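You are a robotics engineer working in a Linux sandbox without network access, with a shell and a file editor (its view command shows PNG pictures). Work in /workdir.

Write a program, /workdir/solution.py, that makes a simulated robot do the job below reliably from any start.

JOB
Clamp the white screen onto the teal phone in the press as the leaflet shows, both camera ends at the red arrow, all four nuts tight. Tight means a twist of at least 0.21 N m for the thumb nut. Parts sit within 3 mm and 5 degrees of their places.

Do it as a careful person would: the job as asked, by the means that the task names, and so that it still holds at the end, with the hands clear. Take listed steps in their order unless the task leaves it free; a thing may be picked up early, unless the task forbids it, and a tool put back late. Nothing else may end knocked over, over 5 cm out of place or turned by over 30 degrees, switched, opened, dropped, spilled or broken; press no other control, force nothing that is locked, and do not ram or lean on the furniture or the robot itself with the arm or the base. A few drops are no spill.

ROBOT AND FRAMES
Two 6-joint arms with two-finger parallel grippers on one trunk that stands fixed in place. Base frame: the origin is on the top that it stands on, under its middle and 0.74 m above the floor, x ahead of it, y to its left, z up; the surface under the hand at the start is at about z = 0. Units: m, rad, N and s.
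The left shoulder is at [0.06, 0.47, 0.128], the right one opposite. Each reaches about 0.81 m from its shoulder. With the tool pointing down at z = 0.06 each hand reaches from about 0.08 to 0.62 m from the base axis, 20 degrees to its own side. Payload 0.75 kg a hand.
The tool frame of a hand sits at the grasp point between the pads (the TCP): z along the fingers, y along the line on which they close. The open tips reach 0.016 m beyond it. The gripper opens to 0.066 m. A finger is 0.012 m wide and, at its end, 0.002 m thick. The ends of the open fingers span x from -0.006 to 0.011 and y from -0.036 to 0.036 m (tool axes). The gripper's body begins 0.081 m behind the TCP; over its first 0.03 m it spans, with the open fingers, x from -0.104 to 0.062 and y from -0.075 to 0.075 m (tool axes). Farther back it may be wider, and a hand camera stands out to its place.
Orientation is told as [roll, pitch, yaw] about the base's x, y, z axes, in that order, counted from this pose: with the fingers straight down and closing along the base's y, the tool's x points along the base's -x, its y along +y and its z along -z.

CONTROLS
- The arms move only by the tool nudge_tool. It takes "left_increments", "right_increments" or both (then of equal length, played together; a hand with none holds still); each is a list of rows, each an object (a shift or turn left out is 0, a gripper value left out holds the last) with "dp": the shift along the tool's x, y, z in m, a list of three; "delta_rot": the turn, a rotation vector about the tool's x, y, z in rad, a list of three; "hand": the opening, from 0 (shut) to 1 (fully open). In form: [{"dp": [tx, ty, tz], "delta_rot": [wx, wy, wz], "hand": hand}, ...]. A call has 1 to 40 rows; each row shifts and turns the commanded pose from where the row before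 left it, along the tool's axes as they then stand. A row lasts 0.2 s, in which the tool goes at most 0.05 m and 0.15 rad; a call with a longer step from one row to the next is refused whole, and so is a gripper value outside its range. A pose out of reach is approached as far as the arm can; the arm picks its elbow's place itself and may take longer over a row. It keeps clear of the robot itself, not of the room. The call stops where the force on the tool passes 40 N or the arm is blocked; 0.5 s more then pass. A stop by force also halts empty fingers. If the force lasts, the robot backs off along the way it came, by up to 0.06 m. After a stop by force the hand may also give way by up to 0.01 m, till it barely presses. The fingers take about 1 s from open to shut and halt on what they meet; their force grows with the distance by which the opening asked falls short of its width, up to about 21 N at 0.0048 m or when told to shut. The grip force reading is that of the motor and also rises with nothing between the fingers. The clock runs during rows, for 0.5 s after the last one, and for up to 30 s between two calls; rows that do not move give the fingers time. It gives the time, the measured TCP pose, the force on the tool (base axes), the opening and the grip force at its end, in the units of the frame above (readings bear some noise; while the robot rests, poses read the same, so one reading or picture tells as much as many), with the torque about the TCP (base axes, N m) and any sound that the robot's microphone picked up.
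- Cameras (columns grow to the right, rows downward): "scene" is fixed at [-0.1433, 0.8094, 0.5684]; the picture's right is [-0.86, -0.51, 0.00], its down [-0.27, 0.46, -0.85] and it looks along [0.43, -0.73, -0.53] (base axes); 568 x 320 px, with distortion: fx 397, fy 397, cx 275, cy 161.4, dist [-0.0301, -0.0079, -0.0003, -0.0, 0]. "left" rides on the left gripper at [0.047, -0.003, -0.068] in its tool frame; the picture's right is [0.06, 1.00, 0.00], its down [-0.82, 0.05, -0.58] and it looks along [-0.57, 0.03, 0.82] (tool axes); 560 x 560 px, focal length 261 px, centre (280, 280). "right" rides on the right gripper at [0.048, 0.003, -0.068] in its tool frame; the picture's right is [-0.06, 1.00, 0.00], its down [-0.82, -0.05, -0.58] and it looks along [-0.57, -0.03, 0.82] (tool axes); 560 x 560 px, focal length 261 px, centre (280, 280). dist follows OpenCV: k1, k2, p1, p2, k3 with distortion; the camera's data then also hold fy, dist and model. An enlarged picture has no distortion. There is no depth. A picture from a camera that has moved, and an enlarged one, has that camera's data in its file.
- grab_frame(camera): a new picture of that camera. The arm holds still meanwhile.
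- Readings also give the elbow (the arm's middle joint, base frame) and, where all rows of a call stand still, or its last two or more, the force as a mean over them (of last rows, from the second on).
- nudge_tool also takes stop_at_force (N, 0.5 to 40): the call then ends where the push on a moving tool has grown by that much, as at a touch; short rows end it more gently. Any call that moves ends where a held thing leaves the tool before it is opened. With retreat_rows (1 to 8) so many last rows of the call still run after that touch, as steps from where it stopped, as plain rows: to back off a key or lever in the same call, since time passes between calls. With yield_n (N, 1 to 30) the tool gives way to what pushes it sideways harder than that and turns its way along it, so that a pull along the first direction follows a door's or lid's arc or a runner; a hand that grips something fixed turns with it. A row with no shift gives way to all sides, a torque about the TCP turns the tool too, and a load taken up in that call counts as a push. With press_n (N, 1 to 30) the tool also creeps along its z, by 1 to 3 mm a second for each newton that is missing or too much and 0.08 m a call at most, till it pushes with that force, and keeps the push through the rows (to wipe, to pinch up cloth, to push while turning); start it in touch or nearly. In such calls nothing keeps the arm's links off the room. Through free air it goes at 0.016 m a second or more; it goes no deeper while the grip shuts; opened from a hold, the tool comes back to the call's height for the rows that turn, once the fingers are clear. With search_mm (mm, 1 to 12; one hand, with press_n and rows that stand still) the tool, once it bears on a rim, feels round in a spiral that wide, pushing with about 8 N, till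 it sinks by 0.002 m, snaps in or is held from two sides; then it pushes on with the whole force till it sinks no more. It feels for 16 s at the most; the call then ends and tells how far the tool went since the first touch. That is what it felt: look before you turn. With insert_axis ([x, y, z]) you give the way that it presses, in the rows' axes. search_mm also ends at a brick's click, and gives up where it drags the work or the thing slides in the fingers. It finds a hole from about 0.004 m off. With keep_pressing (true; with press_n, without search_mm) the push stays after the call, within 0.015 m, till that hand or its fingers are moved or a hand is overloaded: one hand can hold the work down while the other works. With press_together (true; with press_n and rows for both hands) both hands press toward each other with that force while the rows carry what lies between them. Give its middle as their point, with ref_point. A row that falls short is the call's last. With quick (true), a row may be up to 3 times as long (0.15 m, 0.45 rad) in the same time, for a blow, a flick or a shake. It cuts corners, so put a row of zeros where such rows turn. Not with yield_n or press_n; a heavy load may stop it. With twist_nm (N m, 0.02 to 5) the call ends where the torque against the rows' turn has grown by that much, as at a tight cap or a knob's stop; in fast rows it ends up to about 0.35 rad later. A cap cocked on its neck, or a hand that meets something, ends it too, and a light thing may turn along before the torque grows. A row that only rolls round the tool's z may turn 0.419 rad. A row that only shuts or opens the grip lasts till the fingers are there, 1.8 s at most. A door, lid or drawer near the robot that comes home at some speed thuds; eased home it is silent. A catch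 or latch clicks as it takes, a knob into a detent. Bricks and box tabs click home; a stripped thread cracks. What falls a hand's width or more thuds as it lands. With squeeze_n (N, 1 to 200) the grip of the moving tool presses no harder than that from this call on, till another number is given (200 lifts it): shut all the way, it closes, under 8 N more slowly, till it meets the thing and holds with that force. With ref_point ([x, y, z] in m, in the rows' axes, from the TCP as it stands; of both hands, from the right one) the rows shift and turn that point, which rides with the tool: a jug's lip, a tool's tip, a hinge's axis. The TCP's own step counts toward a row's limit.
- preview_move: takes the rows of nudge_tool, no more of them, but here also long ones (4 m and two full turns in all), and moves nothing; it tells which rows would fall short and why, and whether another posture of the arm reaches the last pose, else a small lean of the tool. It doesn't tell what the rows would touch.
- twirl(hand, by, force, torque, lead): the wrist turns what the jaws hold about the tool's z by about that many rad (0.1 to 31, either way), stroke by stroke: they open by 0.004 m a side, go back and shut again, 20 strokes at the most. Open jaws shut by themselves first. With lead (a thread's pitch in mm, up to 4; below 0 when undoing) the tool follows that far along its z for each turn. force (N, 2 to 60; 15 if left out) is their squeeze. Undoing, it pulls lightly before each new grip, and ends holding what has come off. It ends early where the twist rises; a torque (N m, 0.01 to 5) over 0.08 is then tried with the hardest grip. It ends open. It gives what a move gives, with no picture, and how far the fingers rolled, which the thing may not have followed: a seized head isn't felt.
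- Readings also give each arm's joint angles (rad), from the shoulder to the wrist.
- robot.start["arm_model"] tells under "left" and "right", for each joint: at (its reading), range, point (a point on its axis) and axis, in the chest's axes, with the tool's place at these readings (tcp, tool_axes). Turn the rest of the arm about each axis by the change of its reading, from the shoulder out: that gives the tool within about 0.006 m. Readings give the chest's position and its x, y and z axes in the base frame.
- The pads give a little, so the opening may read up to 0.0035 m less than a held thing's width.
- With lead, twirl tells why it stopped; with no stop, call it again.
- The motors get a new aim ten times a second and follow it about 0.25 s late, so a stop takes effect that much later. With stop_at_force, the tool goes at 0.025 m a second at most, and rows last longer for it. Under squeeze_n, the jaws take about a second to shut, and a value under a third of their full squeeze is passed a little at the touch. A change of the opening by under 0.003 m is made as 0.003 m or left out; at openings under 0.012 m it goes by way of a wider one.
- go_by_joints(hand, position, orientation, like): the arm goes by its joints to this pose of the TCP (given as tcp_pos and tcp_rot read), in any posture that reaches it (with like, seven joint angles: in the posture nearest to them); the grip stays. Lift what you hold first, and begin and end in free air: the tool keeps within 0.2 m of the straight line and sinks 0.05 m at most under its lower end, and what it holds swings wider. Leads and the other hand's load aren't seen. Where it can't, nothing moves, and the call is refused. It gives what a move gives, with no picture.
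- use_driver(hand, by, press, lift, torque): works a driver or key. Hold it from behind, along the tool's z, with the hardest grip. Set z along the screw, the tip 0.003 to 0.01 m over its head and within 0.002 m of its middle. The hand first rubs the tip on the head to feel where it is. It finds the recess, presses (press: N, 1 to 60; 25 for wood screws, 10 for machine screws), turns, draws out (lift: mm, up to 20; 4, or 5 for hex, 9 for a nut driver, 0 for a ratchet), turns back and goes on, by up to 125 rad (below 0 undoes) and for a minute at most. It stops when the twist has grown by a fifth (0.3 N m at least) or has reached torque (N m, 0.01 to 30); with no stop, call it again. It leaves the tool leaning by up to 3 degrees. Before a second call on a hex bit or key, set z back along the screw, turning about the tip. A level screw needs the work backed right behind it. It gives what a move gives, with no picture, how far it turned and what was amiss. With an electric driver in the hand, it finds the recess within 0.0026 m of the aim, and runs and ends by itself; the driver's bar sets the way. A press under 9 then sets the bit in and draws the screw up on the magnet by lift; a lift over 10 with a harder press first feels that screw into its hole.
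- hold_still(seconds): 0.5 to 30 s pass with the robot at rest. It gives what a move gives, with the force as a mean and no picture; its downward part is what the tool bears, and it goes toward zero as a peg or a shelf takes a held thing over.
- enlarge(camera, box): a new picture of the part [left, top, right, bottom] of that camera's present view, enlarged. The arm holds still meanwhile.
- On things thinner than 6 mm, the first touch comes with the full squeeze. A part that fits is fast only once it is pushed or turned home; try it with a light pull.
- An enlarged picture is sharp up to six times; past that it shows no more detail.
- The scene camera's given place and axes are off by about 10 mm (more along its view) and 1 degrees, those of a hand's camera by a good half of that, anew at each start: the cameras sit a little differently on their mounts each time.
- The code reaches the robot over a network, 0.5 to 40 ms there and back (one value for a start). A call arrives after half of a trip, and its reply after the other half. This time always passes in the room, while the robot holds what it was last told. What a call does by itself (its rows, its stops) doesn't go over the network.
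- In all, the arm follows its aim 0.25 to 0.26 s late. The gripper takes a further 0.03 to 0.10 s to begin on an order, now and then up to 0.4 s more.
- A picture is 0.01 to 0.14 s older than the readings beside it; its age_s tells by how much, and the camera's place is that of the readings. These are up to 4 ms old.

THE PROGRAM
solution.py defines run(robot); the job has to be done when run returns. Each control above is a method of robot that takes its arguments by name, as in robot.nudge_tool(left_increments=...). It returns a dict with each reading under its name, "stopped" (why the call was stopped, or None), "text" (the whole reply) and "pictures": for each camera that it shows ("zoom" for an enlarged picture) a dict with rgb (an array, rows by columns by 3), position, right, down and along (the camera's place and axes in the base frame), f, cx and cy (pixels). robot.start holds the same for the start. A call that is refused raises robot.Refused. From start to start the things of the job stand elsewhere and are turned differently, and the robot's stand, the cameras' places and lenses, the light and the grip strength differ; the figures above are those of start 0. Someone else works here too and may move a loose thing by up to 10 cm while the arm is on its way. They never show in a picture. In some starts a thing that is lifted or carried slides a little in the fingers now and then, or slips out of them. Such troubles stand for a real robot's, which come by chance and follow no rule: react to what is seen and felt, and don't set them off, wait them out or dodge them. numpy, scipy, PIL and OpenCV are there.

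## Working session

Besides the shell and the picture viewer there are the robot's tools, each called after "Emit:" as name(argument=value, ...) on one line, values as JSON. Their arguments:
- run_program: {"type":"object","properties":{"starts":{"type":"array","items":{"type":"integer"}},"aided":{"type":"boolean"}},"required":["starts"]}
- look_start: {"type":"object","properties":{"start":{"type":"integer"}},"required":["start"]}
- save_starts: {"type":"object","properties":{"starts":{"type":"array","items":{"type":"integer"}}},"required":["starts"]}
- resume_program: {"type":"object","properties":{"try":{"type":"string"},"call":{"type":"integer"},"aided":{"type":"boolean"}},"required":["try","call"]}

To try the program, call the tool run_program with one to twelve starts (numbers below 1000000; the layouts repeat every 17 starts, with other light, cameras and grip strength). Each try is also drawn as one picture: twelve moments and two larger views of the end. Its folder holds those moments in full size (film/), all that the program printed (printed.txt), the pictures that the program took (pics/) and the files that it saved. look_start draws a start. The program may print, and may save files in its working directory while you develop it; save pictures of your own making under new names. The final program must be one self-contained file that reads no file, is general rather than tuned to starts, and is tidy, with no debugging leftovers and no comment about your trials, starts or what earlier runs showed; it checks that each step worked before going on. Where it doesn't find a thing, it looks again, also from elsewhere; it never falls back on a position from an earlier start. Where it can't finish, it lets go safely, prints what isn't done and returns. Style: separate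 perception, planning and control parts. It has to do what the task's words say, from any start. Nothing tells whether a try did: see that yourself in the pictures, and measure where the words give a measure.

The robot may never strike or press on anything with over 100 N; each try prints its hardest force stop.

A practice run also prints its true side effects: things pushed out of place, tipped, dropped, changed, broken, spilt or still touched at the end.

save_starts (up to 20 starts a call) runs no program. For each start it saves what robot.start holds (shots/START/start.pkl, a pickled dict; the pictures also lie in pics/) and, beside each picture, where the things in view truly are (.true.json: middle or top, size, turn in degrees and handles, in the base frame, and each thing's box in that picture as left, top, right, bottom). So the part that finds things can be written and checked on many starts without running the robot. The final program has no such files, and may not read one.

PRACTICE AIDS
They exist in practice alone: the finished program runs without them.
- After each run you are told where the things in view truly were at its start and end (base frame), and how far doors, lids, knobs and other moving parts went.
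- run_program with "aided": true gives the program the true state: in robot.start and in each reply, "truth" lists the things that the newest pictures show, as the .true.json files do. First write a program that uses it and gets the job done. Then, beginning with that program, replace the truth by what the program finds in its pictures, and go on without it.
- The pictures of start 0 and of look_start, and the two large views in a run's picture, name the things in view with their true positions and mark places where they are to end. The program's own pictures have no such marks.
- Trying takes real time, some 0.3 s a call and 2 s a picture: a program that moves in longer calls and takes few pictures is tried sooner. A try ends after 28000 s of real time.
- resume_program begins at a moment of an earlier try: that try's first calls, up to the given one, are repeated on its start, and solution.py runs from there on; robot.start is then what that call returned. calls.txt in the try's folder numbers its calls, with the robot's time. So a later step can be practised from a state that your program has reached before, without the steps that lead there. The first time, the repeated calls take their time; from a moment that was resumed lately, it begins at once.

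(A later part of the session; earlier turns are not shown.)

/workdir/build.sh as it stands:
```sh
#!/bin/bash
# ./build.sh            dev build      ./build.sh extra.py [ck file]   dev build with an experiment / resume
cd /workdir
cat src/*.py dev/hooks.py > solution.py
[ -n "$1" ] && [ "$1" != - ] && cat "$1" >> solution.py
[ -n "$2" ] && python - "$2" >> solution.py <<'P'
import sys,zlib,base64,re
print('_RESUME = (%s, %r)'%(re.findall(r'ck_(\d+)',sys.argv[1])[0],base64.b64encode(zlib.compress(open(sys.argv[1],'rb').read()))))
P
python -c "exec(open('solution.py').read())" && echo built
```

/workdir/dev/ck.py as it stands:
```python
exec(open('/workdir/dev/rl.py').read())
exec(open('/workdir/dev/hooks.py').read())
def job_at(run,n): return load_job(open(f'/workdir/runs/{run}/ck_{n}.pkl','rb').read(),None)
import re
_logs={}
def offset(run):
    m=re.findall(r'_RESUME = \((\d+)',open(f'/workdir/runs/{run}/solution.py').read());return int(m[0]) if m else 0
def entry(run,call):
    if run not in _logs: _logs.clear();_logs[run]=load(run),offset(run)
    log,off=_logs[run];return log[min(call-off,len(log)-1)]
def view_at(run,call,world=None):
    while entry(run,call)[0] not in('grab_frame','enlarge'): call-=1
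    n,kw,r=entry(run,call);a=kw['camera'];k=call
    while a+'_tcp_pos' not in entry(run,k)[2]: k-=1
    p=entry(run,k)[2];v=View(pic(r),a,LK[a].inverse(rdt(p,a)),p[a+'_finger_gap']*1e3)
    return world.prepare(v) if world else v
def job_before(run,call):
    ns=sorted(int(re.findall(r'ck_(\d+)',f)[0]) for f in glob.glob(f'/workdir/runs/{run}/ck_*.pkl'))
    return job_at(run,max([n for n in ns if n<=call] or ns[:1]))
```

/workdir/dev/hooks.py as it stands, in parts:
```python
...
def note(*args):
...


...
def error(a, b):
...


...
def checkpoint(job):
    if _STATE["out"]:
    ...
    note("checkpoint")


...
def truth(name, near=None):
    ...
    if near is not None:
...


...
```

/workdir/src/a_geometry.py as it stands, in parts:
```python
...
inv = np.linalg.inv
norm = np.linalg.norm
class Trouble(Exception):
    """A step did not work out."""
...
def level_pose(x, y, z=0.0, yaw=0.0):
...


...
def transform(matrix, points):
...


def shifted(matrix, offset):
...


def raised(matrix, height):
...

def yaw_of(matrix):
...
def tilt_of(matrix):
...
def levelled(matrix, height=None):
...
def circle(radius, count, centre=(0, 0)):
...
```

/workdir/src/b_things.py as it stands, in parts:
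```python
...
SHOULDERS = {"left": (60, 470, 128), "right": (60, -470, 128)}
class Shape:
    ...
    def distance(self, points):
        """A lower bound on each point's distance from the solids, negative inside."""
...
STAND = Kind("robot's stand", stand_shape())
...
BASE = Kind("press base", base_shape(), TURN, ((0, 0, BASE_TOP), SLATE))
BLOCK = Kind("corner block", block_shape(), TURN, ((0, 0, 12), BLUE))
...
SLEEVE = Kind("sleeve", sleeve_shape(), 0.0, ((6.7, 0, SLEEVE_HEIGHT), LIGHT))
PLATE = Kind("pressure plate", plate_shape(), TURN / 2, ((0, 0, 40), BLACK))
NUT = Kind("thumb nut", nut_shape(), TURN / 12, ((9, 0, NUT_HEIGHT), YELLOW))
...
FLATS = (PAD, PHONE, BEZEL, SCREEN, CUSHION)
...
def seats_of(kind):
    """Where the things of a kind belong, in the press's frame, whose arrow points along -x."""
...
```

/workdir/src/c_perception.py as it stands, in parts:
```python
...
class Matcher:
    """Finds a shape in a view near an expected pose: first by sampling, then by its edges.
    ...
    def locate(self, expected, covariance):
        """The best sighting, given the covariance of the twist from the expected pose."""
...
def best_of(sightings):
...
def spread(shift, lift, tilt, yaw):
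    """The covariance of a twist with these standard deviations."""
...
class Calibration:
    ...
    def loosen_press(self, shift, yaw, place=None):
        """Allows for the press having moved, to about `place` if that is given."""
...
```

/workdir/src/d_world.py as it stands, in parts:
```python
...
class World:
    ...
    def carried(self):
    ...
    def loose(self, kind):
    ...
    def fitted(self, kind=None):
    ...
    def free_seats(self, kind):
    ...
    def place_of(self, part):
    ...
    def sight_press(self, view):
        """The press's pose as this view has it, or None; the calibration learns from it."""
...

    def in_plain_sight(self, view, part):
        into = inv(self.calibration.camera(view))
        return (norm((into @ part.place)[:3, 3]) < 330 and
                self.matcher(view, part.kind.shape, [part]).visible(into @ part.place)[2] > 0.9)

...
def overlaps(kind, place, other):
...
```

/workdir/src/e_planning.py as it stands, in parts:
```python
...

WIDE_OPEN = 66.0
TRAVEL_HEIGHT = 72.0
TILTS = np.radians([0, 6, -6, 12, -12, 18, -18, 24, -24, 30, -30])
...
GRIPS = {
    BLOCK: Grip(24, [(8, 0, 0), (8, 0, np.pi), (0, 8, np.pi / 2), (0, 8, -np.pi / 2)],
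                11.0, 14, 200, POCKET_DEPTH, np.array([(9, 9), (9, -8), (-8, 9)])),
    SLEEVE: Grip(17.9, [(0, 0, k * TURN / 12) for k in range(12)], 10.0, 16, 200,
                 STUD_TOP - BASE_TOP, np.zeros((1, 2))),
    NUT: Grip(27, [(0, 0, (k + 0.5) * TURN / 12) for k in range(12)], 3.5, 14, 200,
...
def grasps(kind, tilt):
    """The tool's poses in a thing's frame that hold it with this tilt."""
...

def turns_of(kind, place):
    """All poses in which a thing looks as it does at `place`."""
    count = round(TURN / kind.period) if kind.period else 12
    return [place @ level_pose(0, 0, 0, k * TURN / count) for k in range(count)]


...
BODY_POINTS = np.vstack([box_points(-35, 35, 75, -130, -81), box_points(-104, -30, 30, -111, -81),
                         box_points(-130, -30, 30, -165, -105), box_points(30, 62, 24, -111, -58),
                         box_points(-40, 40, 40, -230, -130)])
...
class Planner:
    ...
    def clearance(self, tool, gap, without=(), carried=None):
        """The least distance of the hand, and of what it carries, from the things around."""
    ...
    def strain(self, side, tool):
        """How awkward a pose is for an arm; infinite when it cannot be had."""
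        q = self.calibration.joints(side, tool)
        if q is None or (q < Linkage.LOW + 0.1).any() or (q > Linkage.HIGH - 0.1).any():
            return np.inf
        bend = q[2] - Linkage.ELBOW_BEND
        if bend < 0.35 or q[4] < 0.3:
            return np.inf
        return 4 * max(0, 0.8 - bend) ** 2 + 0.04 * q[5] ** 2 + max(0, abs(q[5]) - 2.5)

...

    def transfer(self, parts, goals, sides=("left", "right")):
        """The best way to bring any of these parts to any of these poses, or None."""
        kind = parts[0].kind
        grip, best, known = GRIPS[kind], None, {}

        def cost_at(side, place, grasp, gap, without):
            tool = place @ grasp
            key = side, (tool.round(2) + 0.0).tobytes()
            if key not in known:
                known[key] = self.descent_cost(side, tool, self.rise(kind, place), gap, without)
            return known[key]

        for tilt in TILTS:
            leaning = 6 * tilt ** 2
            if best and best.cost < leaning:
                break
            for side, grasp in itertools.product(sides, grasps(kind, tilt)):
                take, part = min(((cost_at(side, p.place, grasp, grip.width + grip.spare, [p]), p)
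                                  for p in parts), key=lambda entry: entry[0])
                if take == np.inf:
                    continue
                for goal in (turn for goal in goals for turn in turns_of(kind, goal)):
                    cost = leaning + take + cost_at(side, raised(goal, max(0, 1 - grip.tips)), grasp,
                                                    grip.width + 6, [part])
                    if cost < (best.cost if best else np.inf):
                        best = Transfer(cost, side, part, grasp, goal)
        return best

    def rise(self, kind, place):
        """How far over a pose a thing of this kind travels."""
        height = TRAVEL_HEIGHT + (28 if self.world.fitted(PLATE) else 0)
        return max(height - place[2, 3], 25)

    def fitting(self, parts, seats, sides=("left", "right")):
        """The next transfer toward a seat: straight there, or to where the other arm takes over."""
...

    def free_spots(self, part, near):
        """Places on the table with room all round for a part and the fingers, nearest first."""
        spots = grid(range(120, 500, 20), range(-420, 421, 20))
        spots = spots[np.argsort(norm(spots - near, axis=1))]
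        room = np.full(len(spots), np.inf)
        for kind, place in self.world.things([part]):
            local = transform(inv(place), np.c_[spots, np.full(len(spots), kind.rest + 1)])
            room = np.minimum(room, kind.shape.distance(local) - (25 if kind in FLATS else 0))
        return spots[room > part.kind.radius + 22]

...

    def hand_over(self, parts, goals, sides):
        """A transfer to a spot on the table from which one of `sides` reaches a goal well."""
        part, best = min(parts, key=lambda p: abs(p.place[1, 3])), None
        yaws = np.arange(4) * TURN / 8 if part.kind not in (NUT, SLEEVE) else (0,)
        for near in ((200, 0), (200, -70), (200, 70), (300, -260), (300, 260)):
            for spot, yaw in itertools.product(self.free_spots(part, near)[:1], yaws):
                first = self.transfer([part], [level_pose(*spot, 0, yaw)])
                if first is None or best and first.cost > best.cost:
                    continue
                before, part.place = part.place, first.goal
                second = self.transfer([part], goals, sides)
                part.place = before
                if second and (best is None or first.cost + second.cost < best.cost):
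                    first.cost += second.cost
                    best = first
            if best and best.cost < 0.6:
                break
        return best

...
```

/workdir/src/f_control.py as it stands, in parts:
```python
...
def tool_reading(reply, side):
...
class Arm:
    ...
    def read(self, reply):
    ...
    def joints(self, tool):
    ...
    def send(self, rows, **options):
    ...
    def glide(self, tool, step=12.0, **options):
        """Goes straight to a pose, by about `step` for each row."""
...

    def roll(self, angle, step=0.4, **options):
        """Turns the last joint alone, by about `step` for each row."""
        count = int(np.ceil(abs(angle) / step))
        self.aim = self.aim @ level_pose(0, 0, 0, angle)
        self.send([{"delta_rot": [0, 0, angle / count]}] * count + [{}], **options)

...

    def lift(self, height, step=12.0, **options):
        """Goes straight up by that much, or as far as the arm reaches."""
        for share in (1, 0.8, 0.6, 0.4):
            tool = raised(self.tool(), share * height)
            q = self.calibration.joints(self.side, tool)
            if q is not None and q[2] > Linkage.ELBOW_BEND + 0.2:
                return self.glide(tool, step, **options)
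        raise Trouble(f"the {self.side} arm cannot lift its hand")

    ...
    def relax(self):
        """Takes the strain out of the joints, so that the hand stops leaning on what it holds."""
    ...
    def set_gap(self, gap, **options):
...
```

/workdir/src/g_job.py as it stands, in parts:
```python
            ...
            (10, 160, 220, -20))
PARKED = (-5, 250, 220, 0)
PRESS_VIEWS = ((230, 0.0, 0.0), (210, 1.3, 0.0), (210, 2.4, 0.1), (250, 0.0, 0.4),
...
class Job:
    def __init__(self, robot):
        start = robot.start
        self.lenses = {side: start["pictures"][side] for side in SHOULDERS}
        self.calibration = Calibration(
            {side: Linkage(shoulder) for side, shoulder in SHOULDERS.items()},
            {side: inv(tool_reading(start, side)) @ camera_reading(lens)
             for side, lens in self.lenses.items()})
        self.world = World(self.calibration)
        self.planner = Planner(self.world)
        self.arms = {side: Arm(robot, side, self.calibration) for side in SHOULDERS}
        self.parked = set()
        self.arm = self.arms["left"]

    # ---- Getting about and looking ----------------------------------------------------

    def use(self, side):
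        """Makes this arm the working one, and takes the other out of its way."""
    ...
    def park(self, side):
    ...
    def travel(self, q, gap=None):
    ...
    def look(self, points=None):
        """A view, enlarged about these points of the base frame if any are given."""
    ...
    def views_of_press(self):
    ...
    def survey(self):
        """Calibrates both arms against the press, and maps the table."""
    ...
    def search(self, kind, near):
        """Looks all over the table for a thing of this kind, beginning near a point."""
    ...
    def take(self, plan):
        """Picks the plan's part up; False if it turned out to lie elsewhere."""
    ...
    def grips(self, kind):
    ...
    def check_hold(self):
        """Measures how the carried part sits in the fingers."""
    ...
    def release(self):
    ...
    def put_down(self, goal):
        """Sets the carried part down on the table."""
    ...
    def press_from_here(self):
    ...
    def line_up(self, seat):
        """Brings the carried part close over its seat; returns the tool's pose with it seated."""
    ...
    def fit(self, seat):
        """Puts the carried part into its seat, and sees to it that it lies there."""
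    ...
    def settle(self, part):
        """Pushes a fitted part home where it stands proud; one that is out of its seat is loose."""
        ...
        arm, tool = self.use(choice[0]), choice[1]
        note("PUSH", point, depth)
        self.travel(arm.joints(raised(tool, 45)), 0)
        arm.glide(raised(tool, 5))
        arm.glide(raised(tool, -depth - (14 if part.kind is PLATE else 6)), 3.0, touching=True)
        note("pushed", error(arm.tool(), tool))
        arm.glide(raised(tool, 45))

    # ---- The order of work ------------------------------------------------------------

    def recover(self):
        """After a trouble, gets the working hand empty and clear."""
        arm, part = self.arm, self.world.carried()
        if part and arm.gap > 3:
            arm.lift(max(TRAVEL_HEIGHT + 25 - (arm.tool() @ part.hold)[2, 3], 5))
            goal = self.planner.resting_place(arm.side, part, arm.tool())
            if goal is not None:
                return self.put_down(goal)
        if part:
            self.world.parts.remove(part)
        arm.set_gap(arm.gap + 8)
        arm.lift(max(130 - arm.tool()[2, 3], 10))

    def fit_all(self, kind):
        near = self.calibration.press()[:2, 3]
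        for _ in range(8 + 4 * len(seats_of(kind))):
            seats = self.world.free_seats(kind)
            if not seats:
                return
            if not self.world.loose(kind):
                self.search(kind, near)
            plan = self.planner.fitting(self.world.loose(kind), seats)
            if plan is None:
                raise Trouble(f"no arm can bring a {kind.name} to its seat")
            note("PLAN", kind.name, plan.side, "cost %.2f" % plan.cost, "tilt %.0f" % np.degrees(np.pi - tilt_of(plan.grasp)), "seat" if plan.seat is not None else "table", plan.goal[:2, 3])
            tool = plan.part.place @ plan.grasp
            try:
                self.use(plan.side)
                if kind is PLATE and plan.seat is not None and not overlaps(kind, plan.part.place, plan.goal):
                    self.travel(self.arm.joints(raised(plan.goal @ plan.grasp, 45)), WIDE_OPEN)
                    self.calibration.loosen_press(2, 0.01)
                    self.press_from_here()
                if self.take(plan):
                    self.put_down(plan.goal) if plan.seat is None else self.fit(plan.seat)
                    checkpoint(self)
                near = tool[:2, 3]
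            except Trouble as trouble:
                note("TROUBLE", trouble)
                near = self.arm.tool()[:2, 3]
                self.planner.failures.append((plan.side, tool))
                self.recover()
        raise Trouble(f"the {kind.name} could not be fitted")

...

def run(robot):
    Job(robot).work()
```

```bash
cd /workdir; cat runs/021_start5/out.txt | sed 's/(array(//; s/  */ /g' | grep -v " back \| hold " | cut -c1-170 | awk '!(/ shut /&&++n%4)'
```

```text
[459 627s] RESULT pressure plate sup 0.91 col 1.00 seen 0.85 [ 2.66 1.12 16.65 0.39 -0.25 -0.99]
[459 627s] the pressure plate is not in its seat
[461 630s] PLAN pressure plate right cost 0.07 tilt 0 seat [255.81 -11.74]
[470 640s] take pressure plate at [258.97 -10.68 55.77] err [ 0.75 0.36 2.23 0.18 -0.41 -0.17]
[479 647s] ready [ 0.71 0.58 30.34 -0.36 -0.08 -0.01] room 16.75
[482 650s] above [ 0.61 -0.76 20.42 -0.19 -0.03 0.23]
[483 652s] try [-0.29 -0.37 5.19 -0.09 0.05 -0.1 ]
[483 652s] in [-0.29 -0.37 5.19 -0.09 0.05 -0.1 ]
[484 653s] down [-0.3 -0.05 0.27 0.02 0.08 -0.1 ]
[490 661s] RESULT pressure plate sup 0.99 col 1.00 seen 0.71 [ 0.47 0.49 -0.51 -0.18 -0.24 -0.38]
[490 661s] checkpoint
[490 661s] [[256., -12., 59.]), 15.0, 0, [0.039, 0.079])]
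[490 661s] PLAN 0.02 [350.99 -33.52 49. ]
[498 672s] take thumb nut at [ 360.07 -330.84 -0.78] err [-0.03 -0.49 0.22 -0.07 0.09 -0.12]
[507 686s] press [ 0.2 -0.04 -0.58 0.02 -0.24 0.02]
[510 688s] stud [-0.61 -0.38 0.12 -0.02 0.24 -0.02]
[512 689s] ready [-11.04 -8.52 12.57 -1.1 0.01 -0.18] room 3.6
[514 691s] above [-0.19 -0.65 8.03 -0.02 -0.12 0.1 ]
[515 693s] down [-0.19 -0.34 7.13 0.1 -0.18] [[351., -33., 63.]), 105.0, 0, [0.056, 0.071])] [5.2, 7.2, 14.1] tw 0.06 q6 -2.781 gap 25.1
[516 694s] first [ 0.01 -0.84 6.93 -0.05 0.26] [[351., -33., 63.]), 55.0, 0, [0.056, 0.071])] [0.5, -1.8, 10.3] tw 0.10 q6 -1.911 gap 25.1
[517 695s] first [-0.29 -1.33 6.43 -0.48 0.46] [[351., -33., 63.]), 5.0, 0, [0.055, 0.07])] [3.4, 5.4, 16.1] tw 0.06 q6 -1.041 gap 25.1
[518 697s] first [-0.78 -1.34 6.23 -0.85 0.9 ] [[351., -33., 63.]), -45.0, 0, [0.055, 0.07])] [-5.5, -8.3, 8.6] tw 0.06 q6 -0.171 gap 25.1
[519 698s] first [-1.08 -0.74 6.03 1.18 -1.04] [[351., -33., 63.]), -95.0, 0, [0.055, 0.07])] [-1.3, -2.4, 10.1] tw 0.08 q6 0.696 gap 25.1
[520 699s] first [-0.98 -0.24 5.72 0.91 -0.75] [[351., -33., 62.]), -145.0, 0, [0.055, 0.07])] [-0.7, -0.3, 9.7] tw 0.04 q6 1.571 gap 24.8
[521 701s] first [-0.58 -0.14 5.72 0.65 -0.43] [[351., -33., 62.]), 165.0, 0, [0.055, 0.07])] [-0.7, -0.3, 8.8] tw 0.09 q6 2.444 gap 24.8
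[522 702s] pull [-1.08 -1.94 6.23 0.47 0.04] [[351., -35., 62.]), 165.0, 0, [0.055, 0.07])] [-9.4, -13.1, -20.5] tw -0.00 q6 2.445 gap 25.1
[529 716s] turned [-0.88 -1.94 6.33 0.29 -0.08] [[351., -34., 61.]), -132.0, 0, [0.054, 0.069])] [-0.5, -1.8, -0.3] tw 0.10 q6 2.617 gap 27.3
[533 726s] turned [-0.68 -1.24 6.42 0.5 -0.06] [[351., -34., 60.]), -69.0, 0, [0.053, 0.068])] [4.7, 8.6, 1.3] tw 0.01 q6 2.611 gap 25.4
[537 737s] turned [-0.68 -0.85 6.62 0.55 -0.09] [[351., -34., 59.]), -7.0, 0, [0.052, 0.067])] [3.4, 5.5, -0.2] tw 0.06 q6 2.616 gap 27.3
[540 744s] shut [-1.08 -1.94 6.93 -0.14 0.37] [[351., -34., 59.]), -7.0, 0, [0.052, 0.067])] [-2.5, -4.8, 1.0] tw 0.00 q6 -2.611 gap 27.0
[541 747s] turned [-0.78 -2.04 6.53 0.34 -0.11] [[351., -34., 58.]), 65.0, 0, [0.051, 0.066])] [4.1, 5.8, -1.0] tw 0.09 q6 2.619 gap 25.4
[545 758s] turned [-0.78 -2.24 5.72 0.45 -0.03] [[351., -34., 57.]), 126.0, 0, [0.05, 0.065])] [3.4, 4.8, 0.6] tw 0.09 q6 2.606 gap 27.3
[549 767s] ODD nudge_tool stopped in row 11 (right hand): the torque grew by the amount asked; the commanded pose is now the measured one ['stopped in row 11 (right hand)
[549 767s] STOP [-3.17 -2.45 7.94 1.59 -0.37] [[351., -34., 57.]), -22.0, 0, [0.049, 0.064])] [1.7, 3.1, 7.7] tw -0.14 q6 0.618 gap 27.3
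[553 772s] step [-0.78 -1.94 7.93 -0.6 0.45] [[351., -34., 57.]), -23.0, 0, [0.049, 0.064])] [5.2, 6.4, 2.5] tw 0.15 q6 -0.965 gap 26.7
[554 774s] step [-0.78 -1.94 8.03 -0.6 0.45] [[351., -34., 57.]), -23.0, 0, [0.049, 0.064])] [-2.2, -3.7, -0.4] tw 0.17 q6 -0.955 gap 26.7
[555 774s] step [-0.78 -1.94 7.93 -0.59 0.46] [[351., -34., 57.]), -24.0, 0, [0.049, 0.064])] [6.3, 7.6, 3.5] tw 0.16 q6 -0.939 gap 26.7
[556 775s] step [-0.78 -1.94 7.93 -0.59 0.46] [[351., -34., 57.]), -25.0, 0, [0.049, 0.064])] [-1.4, -3.0, 0.7] tw 0.17 q6 -0.927 gap 26.7
[557 776s] step [-0.78 -1.94 8.03 -0.71 0.5 ] [[351., -34., 57.]), -25.0, 0, [0.049, 0.064])] [-2.8, -6.4, 0.8] tw 0.15 q6 -0.914 gap 26.7
[558 777s] step [-0.78 -1.94 7.93 -0.64 0.49] [[351., -34., 57.]), -26.0, 0, [0.049, 0.064])] [-1.7, -3.3, 0.2] tw 0.22 q6 -0.900 gap 26.7
[559 778s] step [-0.78 -1.94 7.93 -0.64 0.49] [[351., -34., 57.]), -27.0, 0, [0.049, 0.064])] [5.4, 6.3, 2.9] tw 0.25 q6 -0.882 gap 26.7
[560 779s] step [-0.78 -1.94 7.93 -0.64 0.49] [[351., -34., 57.]), -28.0, 0, [0.049, 0.064])] [-2.4, -2.7, 0.1] tw 0.23 q6 -0.873 gap 26.7
[561 780s] step [-0.88 -1.94 7.93 -0.69 0.52] [[351., -34., 57.]), -29.0, 0, [0.049, 0.064])] [6.2, 7.3, 1.5] tw 0.28 q6 -0.855 gap 26.7
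[562 781s] step [-0.88 -1.94 7.93 -0.62 0.5 ] [[351., -34., 57.]), -29.0, 0, [0.049, 0.064])] [5.9, 7.1, 2.5] tw 0.32 q6 -0.841 gap 26.7
[563 782s] step [-0.88 -1.94 7.93 -0.55 0.48] [[351., -34., 57.]), -29.0, 0, [0.049, 0.064])] [4.8, 7.4, 2.5] tw 0.27 q6 -0.824 gap 26.7
[564 783s] step [-0.88 -1.84 7.93 -0.49 0.46] [[351., -34., 57.]), -29.0, 0, [0.049, 0.064])] [4.8, 7.2, 1.9] tw 0.22 q6 -0.813 gap 26.7
[565 784s] step [-0.88 -1.84 7.93 -0.54 0.49] [[351., -34., 57.]), -29.0, 0, [0.049, 0.064])] [5.8, 6.8, 3.2] tw 0.24 q6 -0.793 gap 26.7
[566 785s] step [-0.88 -1.84 7.93 -0.54 0.49] [[351., -34., 57.]), -30.0, 0, [0.049, 0.064])] [4.7, 7.2, 2.1] tw 0.23 q6 -0.782 gap 26.7
[567 786s] step [-0.88 -2.04 7.93 -0.66 0.55] [[351., -34., 57.]), -30.0, 0, [0.049, 0.064])] [-6.6, -10.2, -0.6] tw 0.16 q6 -0.761 gap 26.7
[568 786s] step [-0.88 -2.04 8.03 -0.71 0.43] [[351., -34., 57.]), -30.0, 0, [0.049, 0.064])] [-2.7, -5.8, -0.1] tw 0.19 q6 -0.746 gap 26.7
[569 788s] step [-0.88 -1.94 8.03 -0.7 0.43] [[351., -34., 57.]), -30.0, 0, [0.049, 0.064])] [-1.3, -2.2, 0.4] tw 0.21 q6 -0.733 gap 26.7
[570 788s] step [-0.88 -1.94 8.04 -0.63 0.41] [[351., -34., 57.]), -30.0, 0, [0.049, 0.064])] [4.7, 7.1, 3.4] tw 0.15 q6 -0.718 gap 26.4
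[571 789s] step [-0.88 -1.94 7.93 -0.57 0.54] [[351., -34., 57.]), -30.0, 0, [0.049, 0.064])] [7.3, 8.3, 4.7] tw 0.13 q6 -0.697 gap 26.4
[572 790s] step [-0.98 -2.14 7.93 -0.68 0.45] [[351., -34., 57.]), -30.0, 0, [0.049, 0.064])] [-5.4, -8.1, -0.1] tw -0.03 q6 -0.671 gap 26.4
[573 791s] step [-0.88 -2.74 8.13 -0.79 0.37] [[351., -34., 57.]), -30.0, 0, [0.049, 0.064])] [0.0, -1.1, 3.4] tw 0.00 q6 -0.627 gap 26.0
[574 792s] step [-1.08 -3.33 7.84 -0.88 0.2 ] [[351., -34., 57.]), -30.0, 0, [0.049, 0.064])] [-2.3, -3.0, 0.1] tw 0.01 q6 -0.575 gap 25.4
[575 793s] step [-1.07 -3.64 7.83 -1.12 0.35] [[351., -34., 57.]), -30.0, 0, [0.049, 0.064])] [-5.9, -8.5, -0.1] tw 0.07 q6 -0.530 gap 25.1
[576 794s] step [-1.08 -3.54 7.83 -1.05 0.34] [[351., -34., 57.]), -30.0, 0, [0.049, 0.064])] [-6.8, -12.6, -0.4] tw 0.15 q6 -0.481 gap 25.1
[577 795s] step [-1.08 -3.54 7.93 -1.18 0.27] [[351., -34., 57.]), -30.0, 0, [0.049, 0.064])] [1.6, 1.3, 0.8] tw 0.25 q6 -0.445 gap 24.8
[578 796s] step [-0.98 -3.44 7.93 -1.17 0.3 ] [[351., -34., 57.]), -31.0, 0, [0.049, 0.064])] [-6.4, -9.5, 0.6] tw 0.32 q6 -0.399 gap 24.8
[579 797s] step [-1.08 -3.34 7.93 -1.17 0.33] [[351., -34., 57.]), -33.0, 0, [0.049, 0.064])] [-5.8, -9.4, 0.0] tw 0.36 q6 -0.352 gap 25.1
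[580 798s] step [-1.08 -3.34 7.93 -1.16 0.36] [[351., -34., 57.]), -35.0, 0, [0.049, 0.064])] [-1.5, -2.3, 0.0] tw 0.42 q6 -0.301 gap 25.1
[581 799s] step [-1.08 -3.24 7.93 -1.15 0.38] [[351., -34., 57.]), -36.0, 0, [0.049, 0.064])] [0.6, -0.6, 1.3] tw 0.45 q6 -0.258 gap 25.1
[582 800s] step [-1.18 -3.34 7.93 -1.23 0.29] [[351., -34., 57.]), -38.0, 0, [0.049, 0.064])] [-6.2, -9.3, 0.4] tw 0.50 q6 -0.211 gap 25.1
[583 800s] step [-1.28 -3.34 7.93 -1.23 0.32] [[351., -34., 57.]), -38.0, 0, [0.049, 0.064])] [-2.9, -6.7, -0.8] tw 0.51 q6 -0.165 gap 25.4
[584 802s] step [-1.47 -3.74 7.94 -1.38 0.17] [[351., -34., 57.]), -38.0, 0, [0.049, 0.064])] [-4.2, -7.0, 0.7] tw 0.53 q6 -0.111 gap 25.4
[585 802s] step [-1.57 -3.64 7.74 -1.37 0.21] [[351., -34., 57.]), -39.0, 0, [0.049, 0.064])] [-0.1, 0.5, 4.0] tw 0.50 q6 -0.061 gap 25.7
[586 803s] step [-1.77 -3.74 7.54 -1.48 0.13] [[351., -34., 57.]), -39.0, 0, [0.049, 0.064])] [6.9, 9.3, 7.7] tw 0.48 q6 -0.006 gap 26.0
[587 804s] step [-2.07 -3.94 7.34 -1.49 0.05] [[351., -34., 57.]), -39.0, 0, [0.049, 0.064])] [6.3, 8.2, 7.9] tw 0.45 q6 0.046 gap 26.4
[588 805s] step [-3.17 -4.34 7.84 -1.68 -0.18] [[351., -34., 57.]), -39.0, 0, [0.049, 0.064])] [-2.9, -4.6, 4.7] tw 0.09 q6 0.121 gap 25.7
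[590 808s] open [-3.86 -5.34 7.64 -2.1 -0.59] [[351., -34., 57.]), -39.0, 0, [0.049, 0.064])] [0.7, -0.4, -1.4] tw -0.03 q6 0.102 gap 39.7
[591 809s] PLAN 0.02 [184.86 -79.39 49. ]
[599 820s] take thumb nut at [ 346.83 -238.09 -0.26] err [ 1.09 -0.17 1.86 0.17 -0.37 0.27]
[608 832s] press [ 0.33 -0.3 0.57 -0.04 -0.05 -0.17]
[611 834s] stud [-1.03 0.03 -1.29 0.04 0.05 0.17]
[613 835s] ready [-11. -7.64 18.08 -0.01 -0.59 -0.24] room 4.98
[615 838s] above [-0.02 0.37 11.44 0.09 0.27 0.06]
[616 839s] down [0.17 0.09 7.22 0.03 0.03] [[185., -79., 63.]), -105.0, 0, [0.056, 0.071])] [-0.3, -2.0, 17.7] tw -0.01 q6 -2.403 gap 27.0
[617 843s] first [ 1.26 -0.49 5.82 0.22 -0.3 ] [[185., -79., 62.]), -44.0, 0, [0.055, 0.07])] [-1.5, -11.5, 10.8] tw 0.10 q6 2.832 gap 27.0
[618 844s] pull [ 1.28 -0.51 8.64 -0.33 0.29] [[185., -79., 62.]), -45.0, 0, [0.055, 0.07])] [-1.4, -10.5, -21.8] tw 0.04 q6 2.839 gap 27.0
[624 854s] shut [ 1.07 0.49 9.74 -0.16 -0.19] [[185., -79., 62.]), -44.0, 0, [0.055, 0.07])] [-4.3, -8.0, -0.2] tw 0.00 q6 -2.622 gap 27.3
[625 859s] turned [ 1.27 0.59 9.44 0.26 -0.23] [[185., -79., 61.]), 20.0, 0, [0.054, 0.069])] [-1.1, 0.7, 0.0] tw 0.10 q6 2.603 gap 27.3
[629 870s] turned [ 1.27 0.49 9.44 0.15 -0.19] [[185., -79., 60.]), 81.0, 0, [0.053, 0.068])] [-0.3, 2.5, 0.6] tw 0.13 q6 2.611 gap 25.4
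[633 883s] turned [ 1.17 1.19 9.24 0.15 -0.19] [[185., -79., 59.]), 142.0, 0, [0.052, 0.067])] [1.0, 6.7, 4.1] tw 0.13 q6 2.617 gap 27.0
[637 894s] turned [ 0.97 1.49 9.24 0.29 -0.32] [[185., -79., 58.]), -143.0, 0, [0.051, 0.066])] [-0.1, -3.1, -0.3] tw 0.01 q6 2.627 gap 25.4
[640 900s] shut [ 1.37 0.89 9.64 -0.3 -0.29] [[185., -79., 58.]), -143.0, 0, [0.051, 0.066])] [-1.1, -3.4, -0.6] tw 0.02 q6 -2.613 gap 27.3
[641 906s] turned [ 1.47 0.79 8.94 0.15 -0.19] [[185., -79., 57.]), -83.0, 0, [0.05, 0.065])] [1.0, 3.9, 0.4] tw 0.07 q6 2.618 gap 27.3
[645 919s] ODD nudge_tool stopped in row 14 (right hand): the held thing left the tool; the commanded pose is now the measured one ['stopped in row 14 (right hand): the h
[645 919s] STOP [ 2.27 1.48 10.24 0.56 -0.5 ] [[185., -79., 57.]), 126.0, 0, [0.049, 0.064])] [0.2, 0.9, 0.4] tw -0.00 q6 2.250 gap 0.0
[649 931s] through 0.15 [ 2.76 1.38 10.54 0.65 -0.64] [[185., -79., 57.]), 126.0, 0, [0.049, 0.064])] [-0.7, 2.2, 1.4] tw 0.03 q6 1.374 gap 0.0
[650 932s] relaxed [ 2.76 1.38 10.54 0.65 -0.64] [[185., -79., 57.]), 126.0, 0, [0.049, 0.064])] [-1.2, -0.1, -1.5] tw -0.06 q6 1.374 gap 0.0
[651 939s] through 0.20 [ 2.66 1.49 10.44 0.45 -0.73] [[185., -79., 57.]), 126.0, 0, [0.049, 0.064])] [2.2, 5.5, 1.2] tw -0.00 q6 2.082 gap 0.0
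[652 940s] relaxed [ 2.66 1.49 10.44 0.45 -0.73] [[185., -79., 57.]), 126.0, 0, [0.049, 0.064])] [2.2, 4.1, 1.1] tw -0.05 q6 2.082 gap 0.0
[653 948s] through 0.26 [ 2.86 1.49 10.65 0.23 -0.91] [[185., -79., 57.]), 126.0, 0, [0.049, 0.064])] [-0.3, -2.0, -1.2] tw -0.02 q6 2.790 gap 0.0
[654 949s] relaxed [ 2.86 1.69 10.45 0.15 -0.8 ] [[185., -79., 57.]), 126.0, 0, [0.049, 0.064])] [0.8, 1.9, 1.6] tw -0.02 q6 2.798 gap 0.0
[655 957s] through 0.26 [21.5 -4.41 10.42 3.59 2.61] [[185., -79., 57.]), 126.0, 0, [0.049, 0.064])] [3.4, 7.5, 2.6] tw 0.04 q6 3.059 gap 0.0
[656 958s] relaxed [41.25 -5.83 10.6 7.18 5.94] [[185., -79., 57.]), 126.0, 0, [0.049, 0.064])] [-7.1, -12.3, -1.8] tw -0.00 q6 2.648 gap 0.0
[657 966s] through 0.30 [ 51.84 -11.59 7.99 7.72 9.26] [[185., -79., 57.]), 126.0, 0, [0.049, 0.064])] [1.9, 4.8, 5.3] tw 0.04 q6 3.059 gap 0.0
[658 967s] relaxed [78.22 -5.78 0.5 13.13 15.07] [[185., -79., 57.]), 126.0, 0, [0.049, 0.064])] [-9.0, -12.7, -1.6] tw -0.03 q6 2.457 gap 0.0
[660 971s] open [93.82 12.63 2.11 19.13 21.1 ] [[185., -79., 57.]), 126.0, 0, [0.049, 0.064])] [-3.7, -4.6, 9.4] tw -0.02 q6 1.966 gap 38.7
[661 973s] end; real 721 s, cpu 8 s
```

```bash
cd /workdir
python - <<'P'
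def sub(p,a,b,n=1):
    s=open(p).read();assert a in s,(p,a);open(p,'w').write(s.replace(a,b) if n==0 else s.replace(a,b,n))
def cut(p,a,b,new=''):
    s=open(p).read();i=s.index(a);j=s.index(b,i);open(p,'w').write(s[:i]+new+s[j:])
p='src/e_planning.py'
sub(p,"if bend < 0.35 or","if bend < 0.25 or")
sub(p,'def transfer(self, parts, goals, sides=("left", "right")):','def transfer(self, parts, goals, tilts=TILTS):')
sub(p,"for tilt in TILTS:\n            leaning","for tilt in tilts:\n            leaning")
sub(p,"itertools.product(sides, grasps(kind, tilt))","itertools.product(SHOULDERS, grasps(kind, tilt))")
sub(p,"self.rise(kind, place), gap","rise_over(place), gap")
cut(p,"    def rise(self","    def free_spots",'''    def fitting(self, parts, seats):
        """The next transfer toward a seat: straight there, or to a handier place on the table."""
        press = self.calibration.press()
        goals = [press @ seat for seat in seats]
        tilts = TILTS[:1] if parts[0].kind is NUT else TILTS
        direct = self.transfer(parts, goals, tilts)
        if direct is None or direct.cost > 2.2:
            by_table = self.hand_over(parts, goals, tilts)
            if by_table and (direct is None or by_table.cost + 1.5 < direct.cost):
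                return by_table
        if direct:
            direct.seat = inv(press) @ direct.goal
        return direct

    def turning(self, side, place, without=()):
        """The tool's pose on a nut with the last joint at zero, and the range in which that joint
        can turn there; None if this arm cannot work the nut."""
        tool = levelled(place) @ next(grasps(NUT, 0))
        q = self.calibration.joints(side, tool)
        if q is None:
            return None
        tool = tool @ level_pose(0, 0, 0, -q[5])
        if self.strain(side, raised(tool, rise_over(place))) == np.inf:
            return None
        angles = np.linspace(-2.62, 2.62, 21)
        free = [self.clearance(tool @ level_pose(0, 0, 0, angle), NUT_OPEN, without) > 2 and
                STAND.shape.distance(transform(tool @ level_pose(0, 0, 0, angle), BODY_POINTS)).min() > 5
                for angle in angles]
        runs = [list(run) for clear, run in itertools.groupby(range(21), free.__getitem__) if clear]
        longest = max(runs, key=len, default=[])
        return (tool, angles[longest[0]], angles[longest[-1]]) if len(longest) > 6 else None

    def turner(self, place, without=()):
        """The arm that works a nut at this pose best, or None."""
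        able = [side for side in SHOULDERS if self.turning(side, place, without)]
        return min(able, key=lambda side: norm(place[:2, 3] - SHOULDERS[side][:2]), default=None)

    def pull(self, home):
        """The least shift of the press after which the arms reach all its studs; it stays within
        `PULL_LIMIT` of `home`."""
        press = self.calibration.press()
        studs = transform(press, [seat[:3, 3] for seat in seats_of(NUT)])[:, :2]
        shifts = np.vstack([circle(radius, 48) for radius in range(4, PULL_LIMIT + 1, 2)])
        shifts += (home - press)[:2, 3]
        reach = np.min([norm(studs + shifts[:, None] - shoulder[:2], axis=2)
                        for shoulder in SHOULDERS.values()], axis=0).max(1)
        return np.r_[shifts[np.argmin(reach.clip(555) + 0.1 * norm(shifts, axis=1))], 0]

''')
sub(p,"def hand_over(self, parts, goals, sides):","def hand_over(self, parts, goals, tilts):")
sub(p,"from which one of `sides` reaches a goal well","from which an arm reaches a goal well")
sub(p,"self.transfer([part], goals, sides)","self.transfer([part], goals, tilts)")
sub(p,"WIDE_OPEN = 66.0\n","WIDE_OPEN, NUT_OPEN = 66.0, 40.0\nPULL_LIMIT = 44\n")
sub(p,"def turns_of(",'''def rise_over(place):
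    """How far over a pose a thing travels."""
    return max(TRAVEL_HEIGHT - place[2, 3], 25)


def turns_of(''')
p='src/g_job.py'
s=open(p).read()
import re
s=re.sub(r"self\.planner\.rise\((part\.)?kind, ","rise_over(",s)
open(p,'w').write(s)
sub(p,"""    # ---- The order of work""",'''    # ---- The nuts ---------------------------------------------------------------------

    def start_nut(self, seat):
        """Sets the carried nut on its stud and turns it until the thread holds it."""
        arm, nut, press = self.arm, self.world.carried(), self.calibration.press()
        turning = self.planner.turning(arm.side, raised(press @ seat, GRIPS[NUT].entry))
        if turning is None:
            raise Trouble("the hand has no room to turn the nut")
        tool, low, high = turning
        seat = level_pose(*seat[:3, 3], yaw_of(inv(press) @ tool @ level_pose(0, 0, 0, low) @ nut.hold))
        for _ in range(3):
            target = self.line_up(seat)
            if norm(nut.hold[:2, 3]) > 2.8 or tilt_of(nut.hold) < np.pi - 0.06:
                raise Trouble("the nut sits askew in the fingers")
            arm.glide(raised(target, GRIPS[NUT].entry - 5), 3.0, touching=True)
            note("down", error(arm.tool(), target))
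            arm.roll(high - arm.q[5])
            arm.glide(raised(arm.tool(), 5), 3.0, touching=True)
            self.check_hold()
            height = (arm.tool() @ nut.hold - press @ seat)[2, 3]
            note("started", height, truth("nut", arm.tool()[:3, 3]))
            if height < GRIPS[NUT].entry + 0.6:
                nut.seat = raised(seat, height)
                self.release()
                return
            arm.lift(12)
        raise Trouble("the nut does not take the thread")

    def grip_nut(self, nut, squeeze, stroke=None):
        """Takes a nut on its stud by two flats, with room for a stroke; returns that room."""
        arm, world = self.arm, self.world
        arm.set_gap(NUT_OPEN)
        turning = self.planner.turning(arm.side, world.place_of(nut), [nut])
        if turning is None:
            raise Trouble("the hand has no room to turn the nut")
        _, low, high = turning
        start = low if stroke is None else np.clip(arm.q[5], low, high - stroke)
        arm.roll(start - arm.q[5])
        for _ in range(3):
            place = world.sight_nut(self.look(transform(world.place_of(nut), NUT.outline)), nut)
            if place is None:
                raise Trouble("the nut is not to be seen on its stud")
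            target = min((place @ grasp for grasp in grasps(NUT, 0)),
                         key=lambda tool: abs(arm.joints(tool)[5] - start - 0.1))
            miss = (arm.tool() - target)[:3, 3]
            note("nut", "z %.2f" % place[2, 3], miss, truth("nut", place[:3, 3]))
            if norm(miss[:2]) < 1.5 and -1.5 < miss[2] < 1.8:
                break
            arm.glide(target, 4.0)
        arm.roll(arm.joints(target)[5] - arm.q[5])
        arm.set_gap(0, squeeze_n=squeeze)
        if not self.grips(NUT):
            raise Trouble("the fingers did not close on the nut")
        return high - arm.q[5]

    def run_down(self, nut):
        """Turns a nut down with a light grip, which slips before it can strain the thread."""
        arm, heights = self.arm, []
        for _ in range(30):
            room = self.grip_nut(nut, 11)
            heights.append(nut.seat[2, 3])
            try:
                arm.roll(room, twist_nm=0.12)
            except Stopped:
                return
            self.idle_twists[arm.side].append(arm.twist())
            if len(heights) > 2 and heights[-3] - heights[-1] < 0.15 * room:
                return
        raise Trouble("the nut does not run down")

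    def tighten(self, nut):
        """Turns a nut on in small steps with the hardest grip; True once it holds `TIGHT`."""
        arm = self.arm
        self.grip_nut(nut, 200, 1.2)
        idle = np.clip(np.median(self.idle_twists[arm.side]), 0.04, 0.15)
        end, gap, twist = arm.q[5] + 1.0, arm.gap, 0.0
        while arm.q[5] < end and twist < TIGHT and abs(arm.gap - gap) < 1.4:
            arm.roll(np.clip((TIGHT + 0.02 - twist) / 3, 0.02, 0.1))
            twist = arm.twist(3 if twist > 0.15 else 1) - idle
            note("twist %.2f idle %.2f q6 %.3f gap %.1f" % (twist, idle, arm.q[5], arm.gap), truth("nut", arm.tool()[:3, 3]))
        arm.relax()
        return twist >= TIGHT

    def fasten(self, nut):
        """Runs a started nut down and tightens it."""
        for _ in range(4):
            if nut.seat[2, 3] < seats_of(NUT)[0][2, 3] + 2 and self.tighten(nut):
                self.arm.set_gap(NUT_OPEN)
                self.arm.lift(25)
                return
            self.run_down(nut)
        raise Trouble("the nut does not get tight")

    def go_to_nut(self, nut):
        """Brings an open hand down round a nut on its stud."""
        place = self.world.place_of(nut)
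        side = self.planner.turner(place, [nut])
        if side is None:
            raise Trouble("no arm has room to turn the nut")
        arm = self.use(side)
        tool, low, high = self.planner.turning(side, place, [nut])
        tool = tool @ level_pose(0, 0, 0, np.clip(0, low, high - 1.2))
        self.travel(arm.joints(raised(tool, 25)), NUT_OPEN + 6)
        arm.glide(raised(tool, 1), 6.0)

    def pull_press(self):
        """Slides the press by its handle a little toward the arms, for a stud out of their reach."""
        world, plate = self.world, self.world.fitted(PLATE)[0]
        shift = self.planner.pull(self.home)
        note("PULL", shift)
        for nut in world.loose(NUT):
            local = transform(inv(shifted(self.calibration.press(), shift)), nut.place[None, :3, 3])
            if BASE.shape.distance(local)[0] < NUT.radius + 12:
                self.move_aside(nut, shift)
        plate.place = world.place_of(plate)
        plan = self.planner.transfer([plate], [shifted(plate.place, shift)])
        if plan is None:
            raise Trouble("no arm can slide the press")
        arm, grasp = self.use(plan.side), plate.place @ plan.grasp
        self.travel(arm.joints(raised(grasp, 35)), GRIPS[PLATE].width + GRIPS[PLATE].spare)
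        arm.glide(grasp, 6.0)
        arm.set_gap(0, squeeze_n=200)
        start = arm.tool()
        goal = aim = shifted(start, shift)
        for _ in range(4):
            arm.glide(aim, 3.0, touching=True)
            short = (goal - arm.tool())[:3, 3] * (1, 1, 0)
            note("pulled", short, truth("base"), arm.reply[arm.side + "_wrist_force"])
            if norm(short) < 2:
                break
            aim = shifted(aim, short * min(1, 5 / norm(short)))
        arm.relax()
        arm.set_gap(GRIPS[PLATE].width + GRIPS[PLATE].spare)
        self.calibration.loosen_press(4, 0.05, shifted(self.calibration.press(), shift - short))
        arm.lift(35)
        self.find_press_again()

    def move_aside(self, part, way):
        """Sets a loose part down on the table some way farther on."""
        spots = self.planner.free_spots(part, part.place[:2, 3] + 100 * way[:2] / norm(way))[:3]
        plan = self.planner.transfer([part], [level_pose(*spot) for spot in spots])
        if plan is None:
            raise Trouble(f"a {part.kind.name} cannot be moved out of the way")
        self.use(plan.side)
        if not self.take(plan):
            raise Trouble(f"the {part.kind.name} lies elsewhere")
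        self.put_down(plan.goal)

    def find_press_again(self):
        for view in self.views_of_press():
            if self.world.sight_press(view) is not None:
                return
            self.calibration.loosen_press(5, 0.04)
        raise Trouble("the press is no longer to be seen")

    # ---- The order of work''')
cut(p,"    def fit_all(","def run(robot)",'''    def fit_one(self, kind, seats):
        """Brings one thing of a kind to one of these seats, or a step nearer to that."""
        if not self.world.loose(kind):
            self.search(kind, self.arm.tool()[:2, 3])
        plan = self.planner.fitting(self.world.loose(kind), seats)
        if plan is None:
            raise Trouble(f"no arm can bring a {kind.name} to its seat")
        note("PLAN", kind.name, plan.side, "cost %.2f" % plan.cost, "tilt %.0f" % np.degrees(np.pi - tilt_of(plan.grasp)), "seat" if plan.seat is not None else "table", plan.goal[:2, 3])
        self.planner.failures.append((plan.side, plan.part.place @ plan.grasp))
        self.use(plan.side)
        if kind is PLATE and plan.seat is not None and not overlaps(kind, plan.part.place, plan.goal):
            self.travel(self.arm.joints(raised(plan.goal @ plan.grasp, 45)), WIDE_OPEN)
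            self.calibration.loosen_press(2, 0.01)
            self.press_from_here()
        if self.take(plan):
            if plan.seat is None:
                self.put_down(plan.goal)
            elif kind is NUT:
                self.start_nut(plan.seat)
                self.fasten(plan.part)
                self.tight.add(plan.part)
            else:
                self.fit(plan.seat)
            checkpoint(self)
        self.planner.failures.pop()

    def advance_nuts(self):
        """Does the next thing that the nuts need."""
        world, press = self.world, self.calibration.press()
        slack = [nut for nut in world.fitted(NUT) if nut not in self.tight]
        seats = [seat for seat in world.free_seats(NUT) if self.planner.turner(press @ seat)]
        if slack:
            self.go_to_nut(slack[0])
            self.fasten(slack[0])
            self.tight.add(slack[0])
        elif seats:
            self.fit_one(NUT, seats)
        else:
            self.pull_press()

    def persist(self, step, done, tries):
        """Repeats a step until its work is done, recovering from what goes wrong on the way."""
        problem = None
        for _ in range(tries):
            if done():
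                return
            try:
                step()
            except Trouble as trouble:
                note("TROUBLE", trouble)
                problem = trouble
                self.recover()
        if not done():
            raise problem or Trouble("the work does not get on")

    def work(self):
        world = self.world
        if not world.has_press:
            self.survey()
            self.home = self.calibration.press()
            checkpoint(self)
        for kind in (BLOCK, *FLATS, SLEEVE, PLATE):
            self.persist(lambda: self.fit_one(kind, world.free_seats(kind)),
                         lambda: not world.free_seats(kind), 8 + 4 * len(seats_of(kind)))
        for _ in range(2):
            self.tight = set()
            self.persist(self.advance_nuts, lambda: len(self.tight) == 4, 26)
        for side in self.arms:
            self.park(side)
        note("DONE")


''')
sub(p,"""        self.arm = self.arms["left"]
""","""        self.arm = self.arms["left"]
        self.home, self.tight = None, set()
        self.idle_twists = {side: [0.07] for side in SHOULDERS}
""")
sub(p,"PARKED = ","TIGHT = 0.28\nPARKED = ")
p='src/f_control.py'
cut(p,"    def roll(","    def lift(",'''    def roll(self, angle, **options):
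        """Turns the last joint alone."""
        angle = np.clip(self.q[5] + angle, -2.95, 2.95) - self.q[5]
        count = int(abs(angle) / 0.4) + 1
        self.aim = self.aim @ level_pose(0, 0, 0, angle)
        self.send([{"delta_rot": [0, 0, angle / count]}] * count + [{}], **options)

    def twist(self, readings=1):
        """The mean torque with which the last joint turns the hand on, in N m."""
        torques = []
        for k in range(readings):
            if k:
                self.send([{}])
            torques.append(self.reply[self.side + "_ft_torque"])
        return -tool_reading(self.reply, self.side)[:3, 2] @ np.mean(torques, axis=0)

''')
p='src/d_world.py'
sub(p,"    def in_plain_sight",'''    def sight_nut(self, view, nut):
        """The pose of a nut on its stud, or None; its height and turn go into its seat."""
        camera, place = self.calibration.camera(view), self.place_of(nut)
        matcher = Matcher(view, NUT.shape)
        sighting = best_of(matcher.locate(inv(camera) @ place @ level_pose(0, 0, -0.5, turn),
                                          spread(1.8, 1.2, 0.012, 0.09)) for turn in (0, 0.17, 0.35))
        if sighting is None or sighting.seen < 0.3 or sighting.support < 0.5:
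            return None
        place = levelled(camera @ sighting.place)
        nut.seat = level_pose(*nut.seat[:2, 3], place[2, 3], yaw_of(inv(self.calibration.press()) @ place))
        return place

    def in_plain_sight''')
P
cat > dev/n1.py <<'P'


def _main(job):
    arm = job.arm = job.arms["right"]
    job.planner.failures = []
    job.home, job.tight = job.calibration.press(), set()
    job.idle_twists = {side: [0.07] for side in SHOULDERS}
    part = job.world.fitted(PLATE)[0]
    part.seat = seats_of(PLATE)[0]
    try:
        job.settle(part)
    except Trouble as t:
        note(t)
        job.recover()
    job.work()
P
./build.sh; cat > tmp/p4.py <<'P'
exec(open('/workdir/dev/ck.py').read())
job=job_at('021_start5',490);w=job.world;cal=job.calibration;pl=job.planner
for s in seats_of(NUT):
    p=cal.press()@s;print(p[:2,3],[(a,(lambda t:t and t[1:])(pl.turning(a,p))) for a in SHOULDERS],pl.turner(p))
print(pl.pull(cal.press()))
t=time.time();plan=pl.fitting(w.loose(NUT),seats_of(NUT)[:1]);print(plan.side,plan.cost,plan.goal[:3,3],plan.seat is None,time.time()-t)
P
python tmp/p4.py
```

```text
built
[184.86 -78.82] [('left', (np.float64(-2.62), np.float64(2.62))), ('right', (np.float64(-2.62), np.float64(2.62)))] right
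[350.99 -33.52] [('left', None), ('right', (np.float64(-2.62), np.float64(2.62)))] right
[326.76  55.34] [('left', (np.float64(-2.62), np.float64(2.62))), ('right', None)] left
[160.63  10.03] [('left', (np.float64(-2.62), np.float64(1.048))), ('right', (np.float64(-1.048), np.float64(2.62)))] left
[4. 0. 0.]
right 0.02468464977846262 [184.86 -78.82  49.  ] False 0.18195652961730957
```

```bash
cd /workdir; python - <<'P'
def sub(p,a,b,n=1):
    s=open(p).read();assert a in s,(p,a);open(p,'w').write(s.replace(a,b) if n==0 else s.replace(a,b,n))
p='src/e_planning.py'
sub(p,"def turning(self, side, place, without=()):","def turning(self, side, place):")
sub(p,"""        free = [self.clearance(tool @ level_pose(0, 0, 0, angle), NUT_OPEN, without) > 2 and
                STAND.shape.distance(transform(tool @ level_pose(0, 0, 0, angle), BODY_POINTS)).min() > 5
                for angle in angles]
""","""        free = [self.clearance(tool @ level_pose(0, 0, 0, angle), NUT_OPEN, [BASE, *self.world.parts]) > 2
                for angle in angles]
""")
sub(p,"def turner(self, place, without=()):","def turner(self, place):")
sub(p,"self.turning(side, place, without)","self.turning(side, place)")
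p='src/g_job.py'
sub(p,"world.place_of(nut), [nut])","world.place_of(nut))")
sub(p,"turner(place, [nut])","turner(place)")
sub(p,"turning(side, place, [nut])","turning(side, place)")
sub(p,"""            arm.roll(high - arm.q[5])
            arm.glide(raised(arm.tool(), 5), 3.0, touching=True)
            self.check_hold()
            height = (arm.tool() @ nut.hold - press @ seat)[2, 3]
            note("started", height, truth("nut", arm.tool()[:3, 3]))
            if height < GRIPS[NUT].entry + 0.6:
                nut.seat = raised(seat, height)
                self.release()
                return
            arm.lift(12)
""","""            nut.seat = raised(seat, GRIPS[NUT].entry)
            arm.roll(high - arm.q[5])
            arm.glide(raised(arm.tool(), 5), 3.0, touching=True)
            self.check_hold()
            height = (arm.tool() @ nut.hold - press @ seat)[2, 3]
            note("started", height, truth("nut", arm.tool()[:3, 3]))
            if height < GRIPS[NUT].entry + 0.8:
                return self.release()
            nut.seat = None
            arm.lift(12)
""")
sub(p,"""            if place is None:
                raise Trouble("the nut is not to be seen on its stud")
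""","""            if place is None:
                place = world.sight_nut(self.look(), nut)
            if place is None:
                world.parts.remove(nut)
                raise Trouble("the nut is not to be seen on its stud")
""")
sub(p,"""        if part and arm.gap > 3:
""","""        if part and part.seat is not None:
            part.hold = part = None
        if part and arm.gap > 3:
""")
P
./build.sh dev/n1.py runs/018_start5/ck_456.pkl
```

```text
built
```

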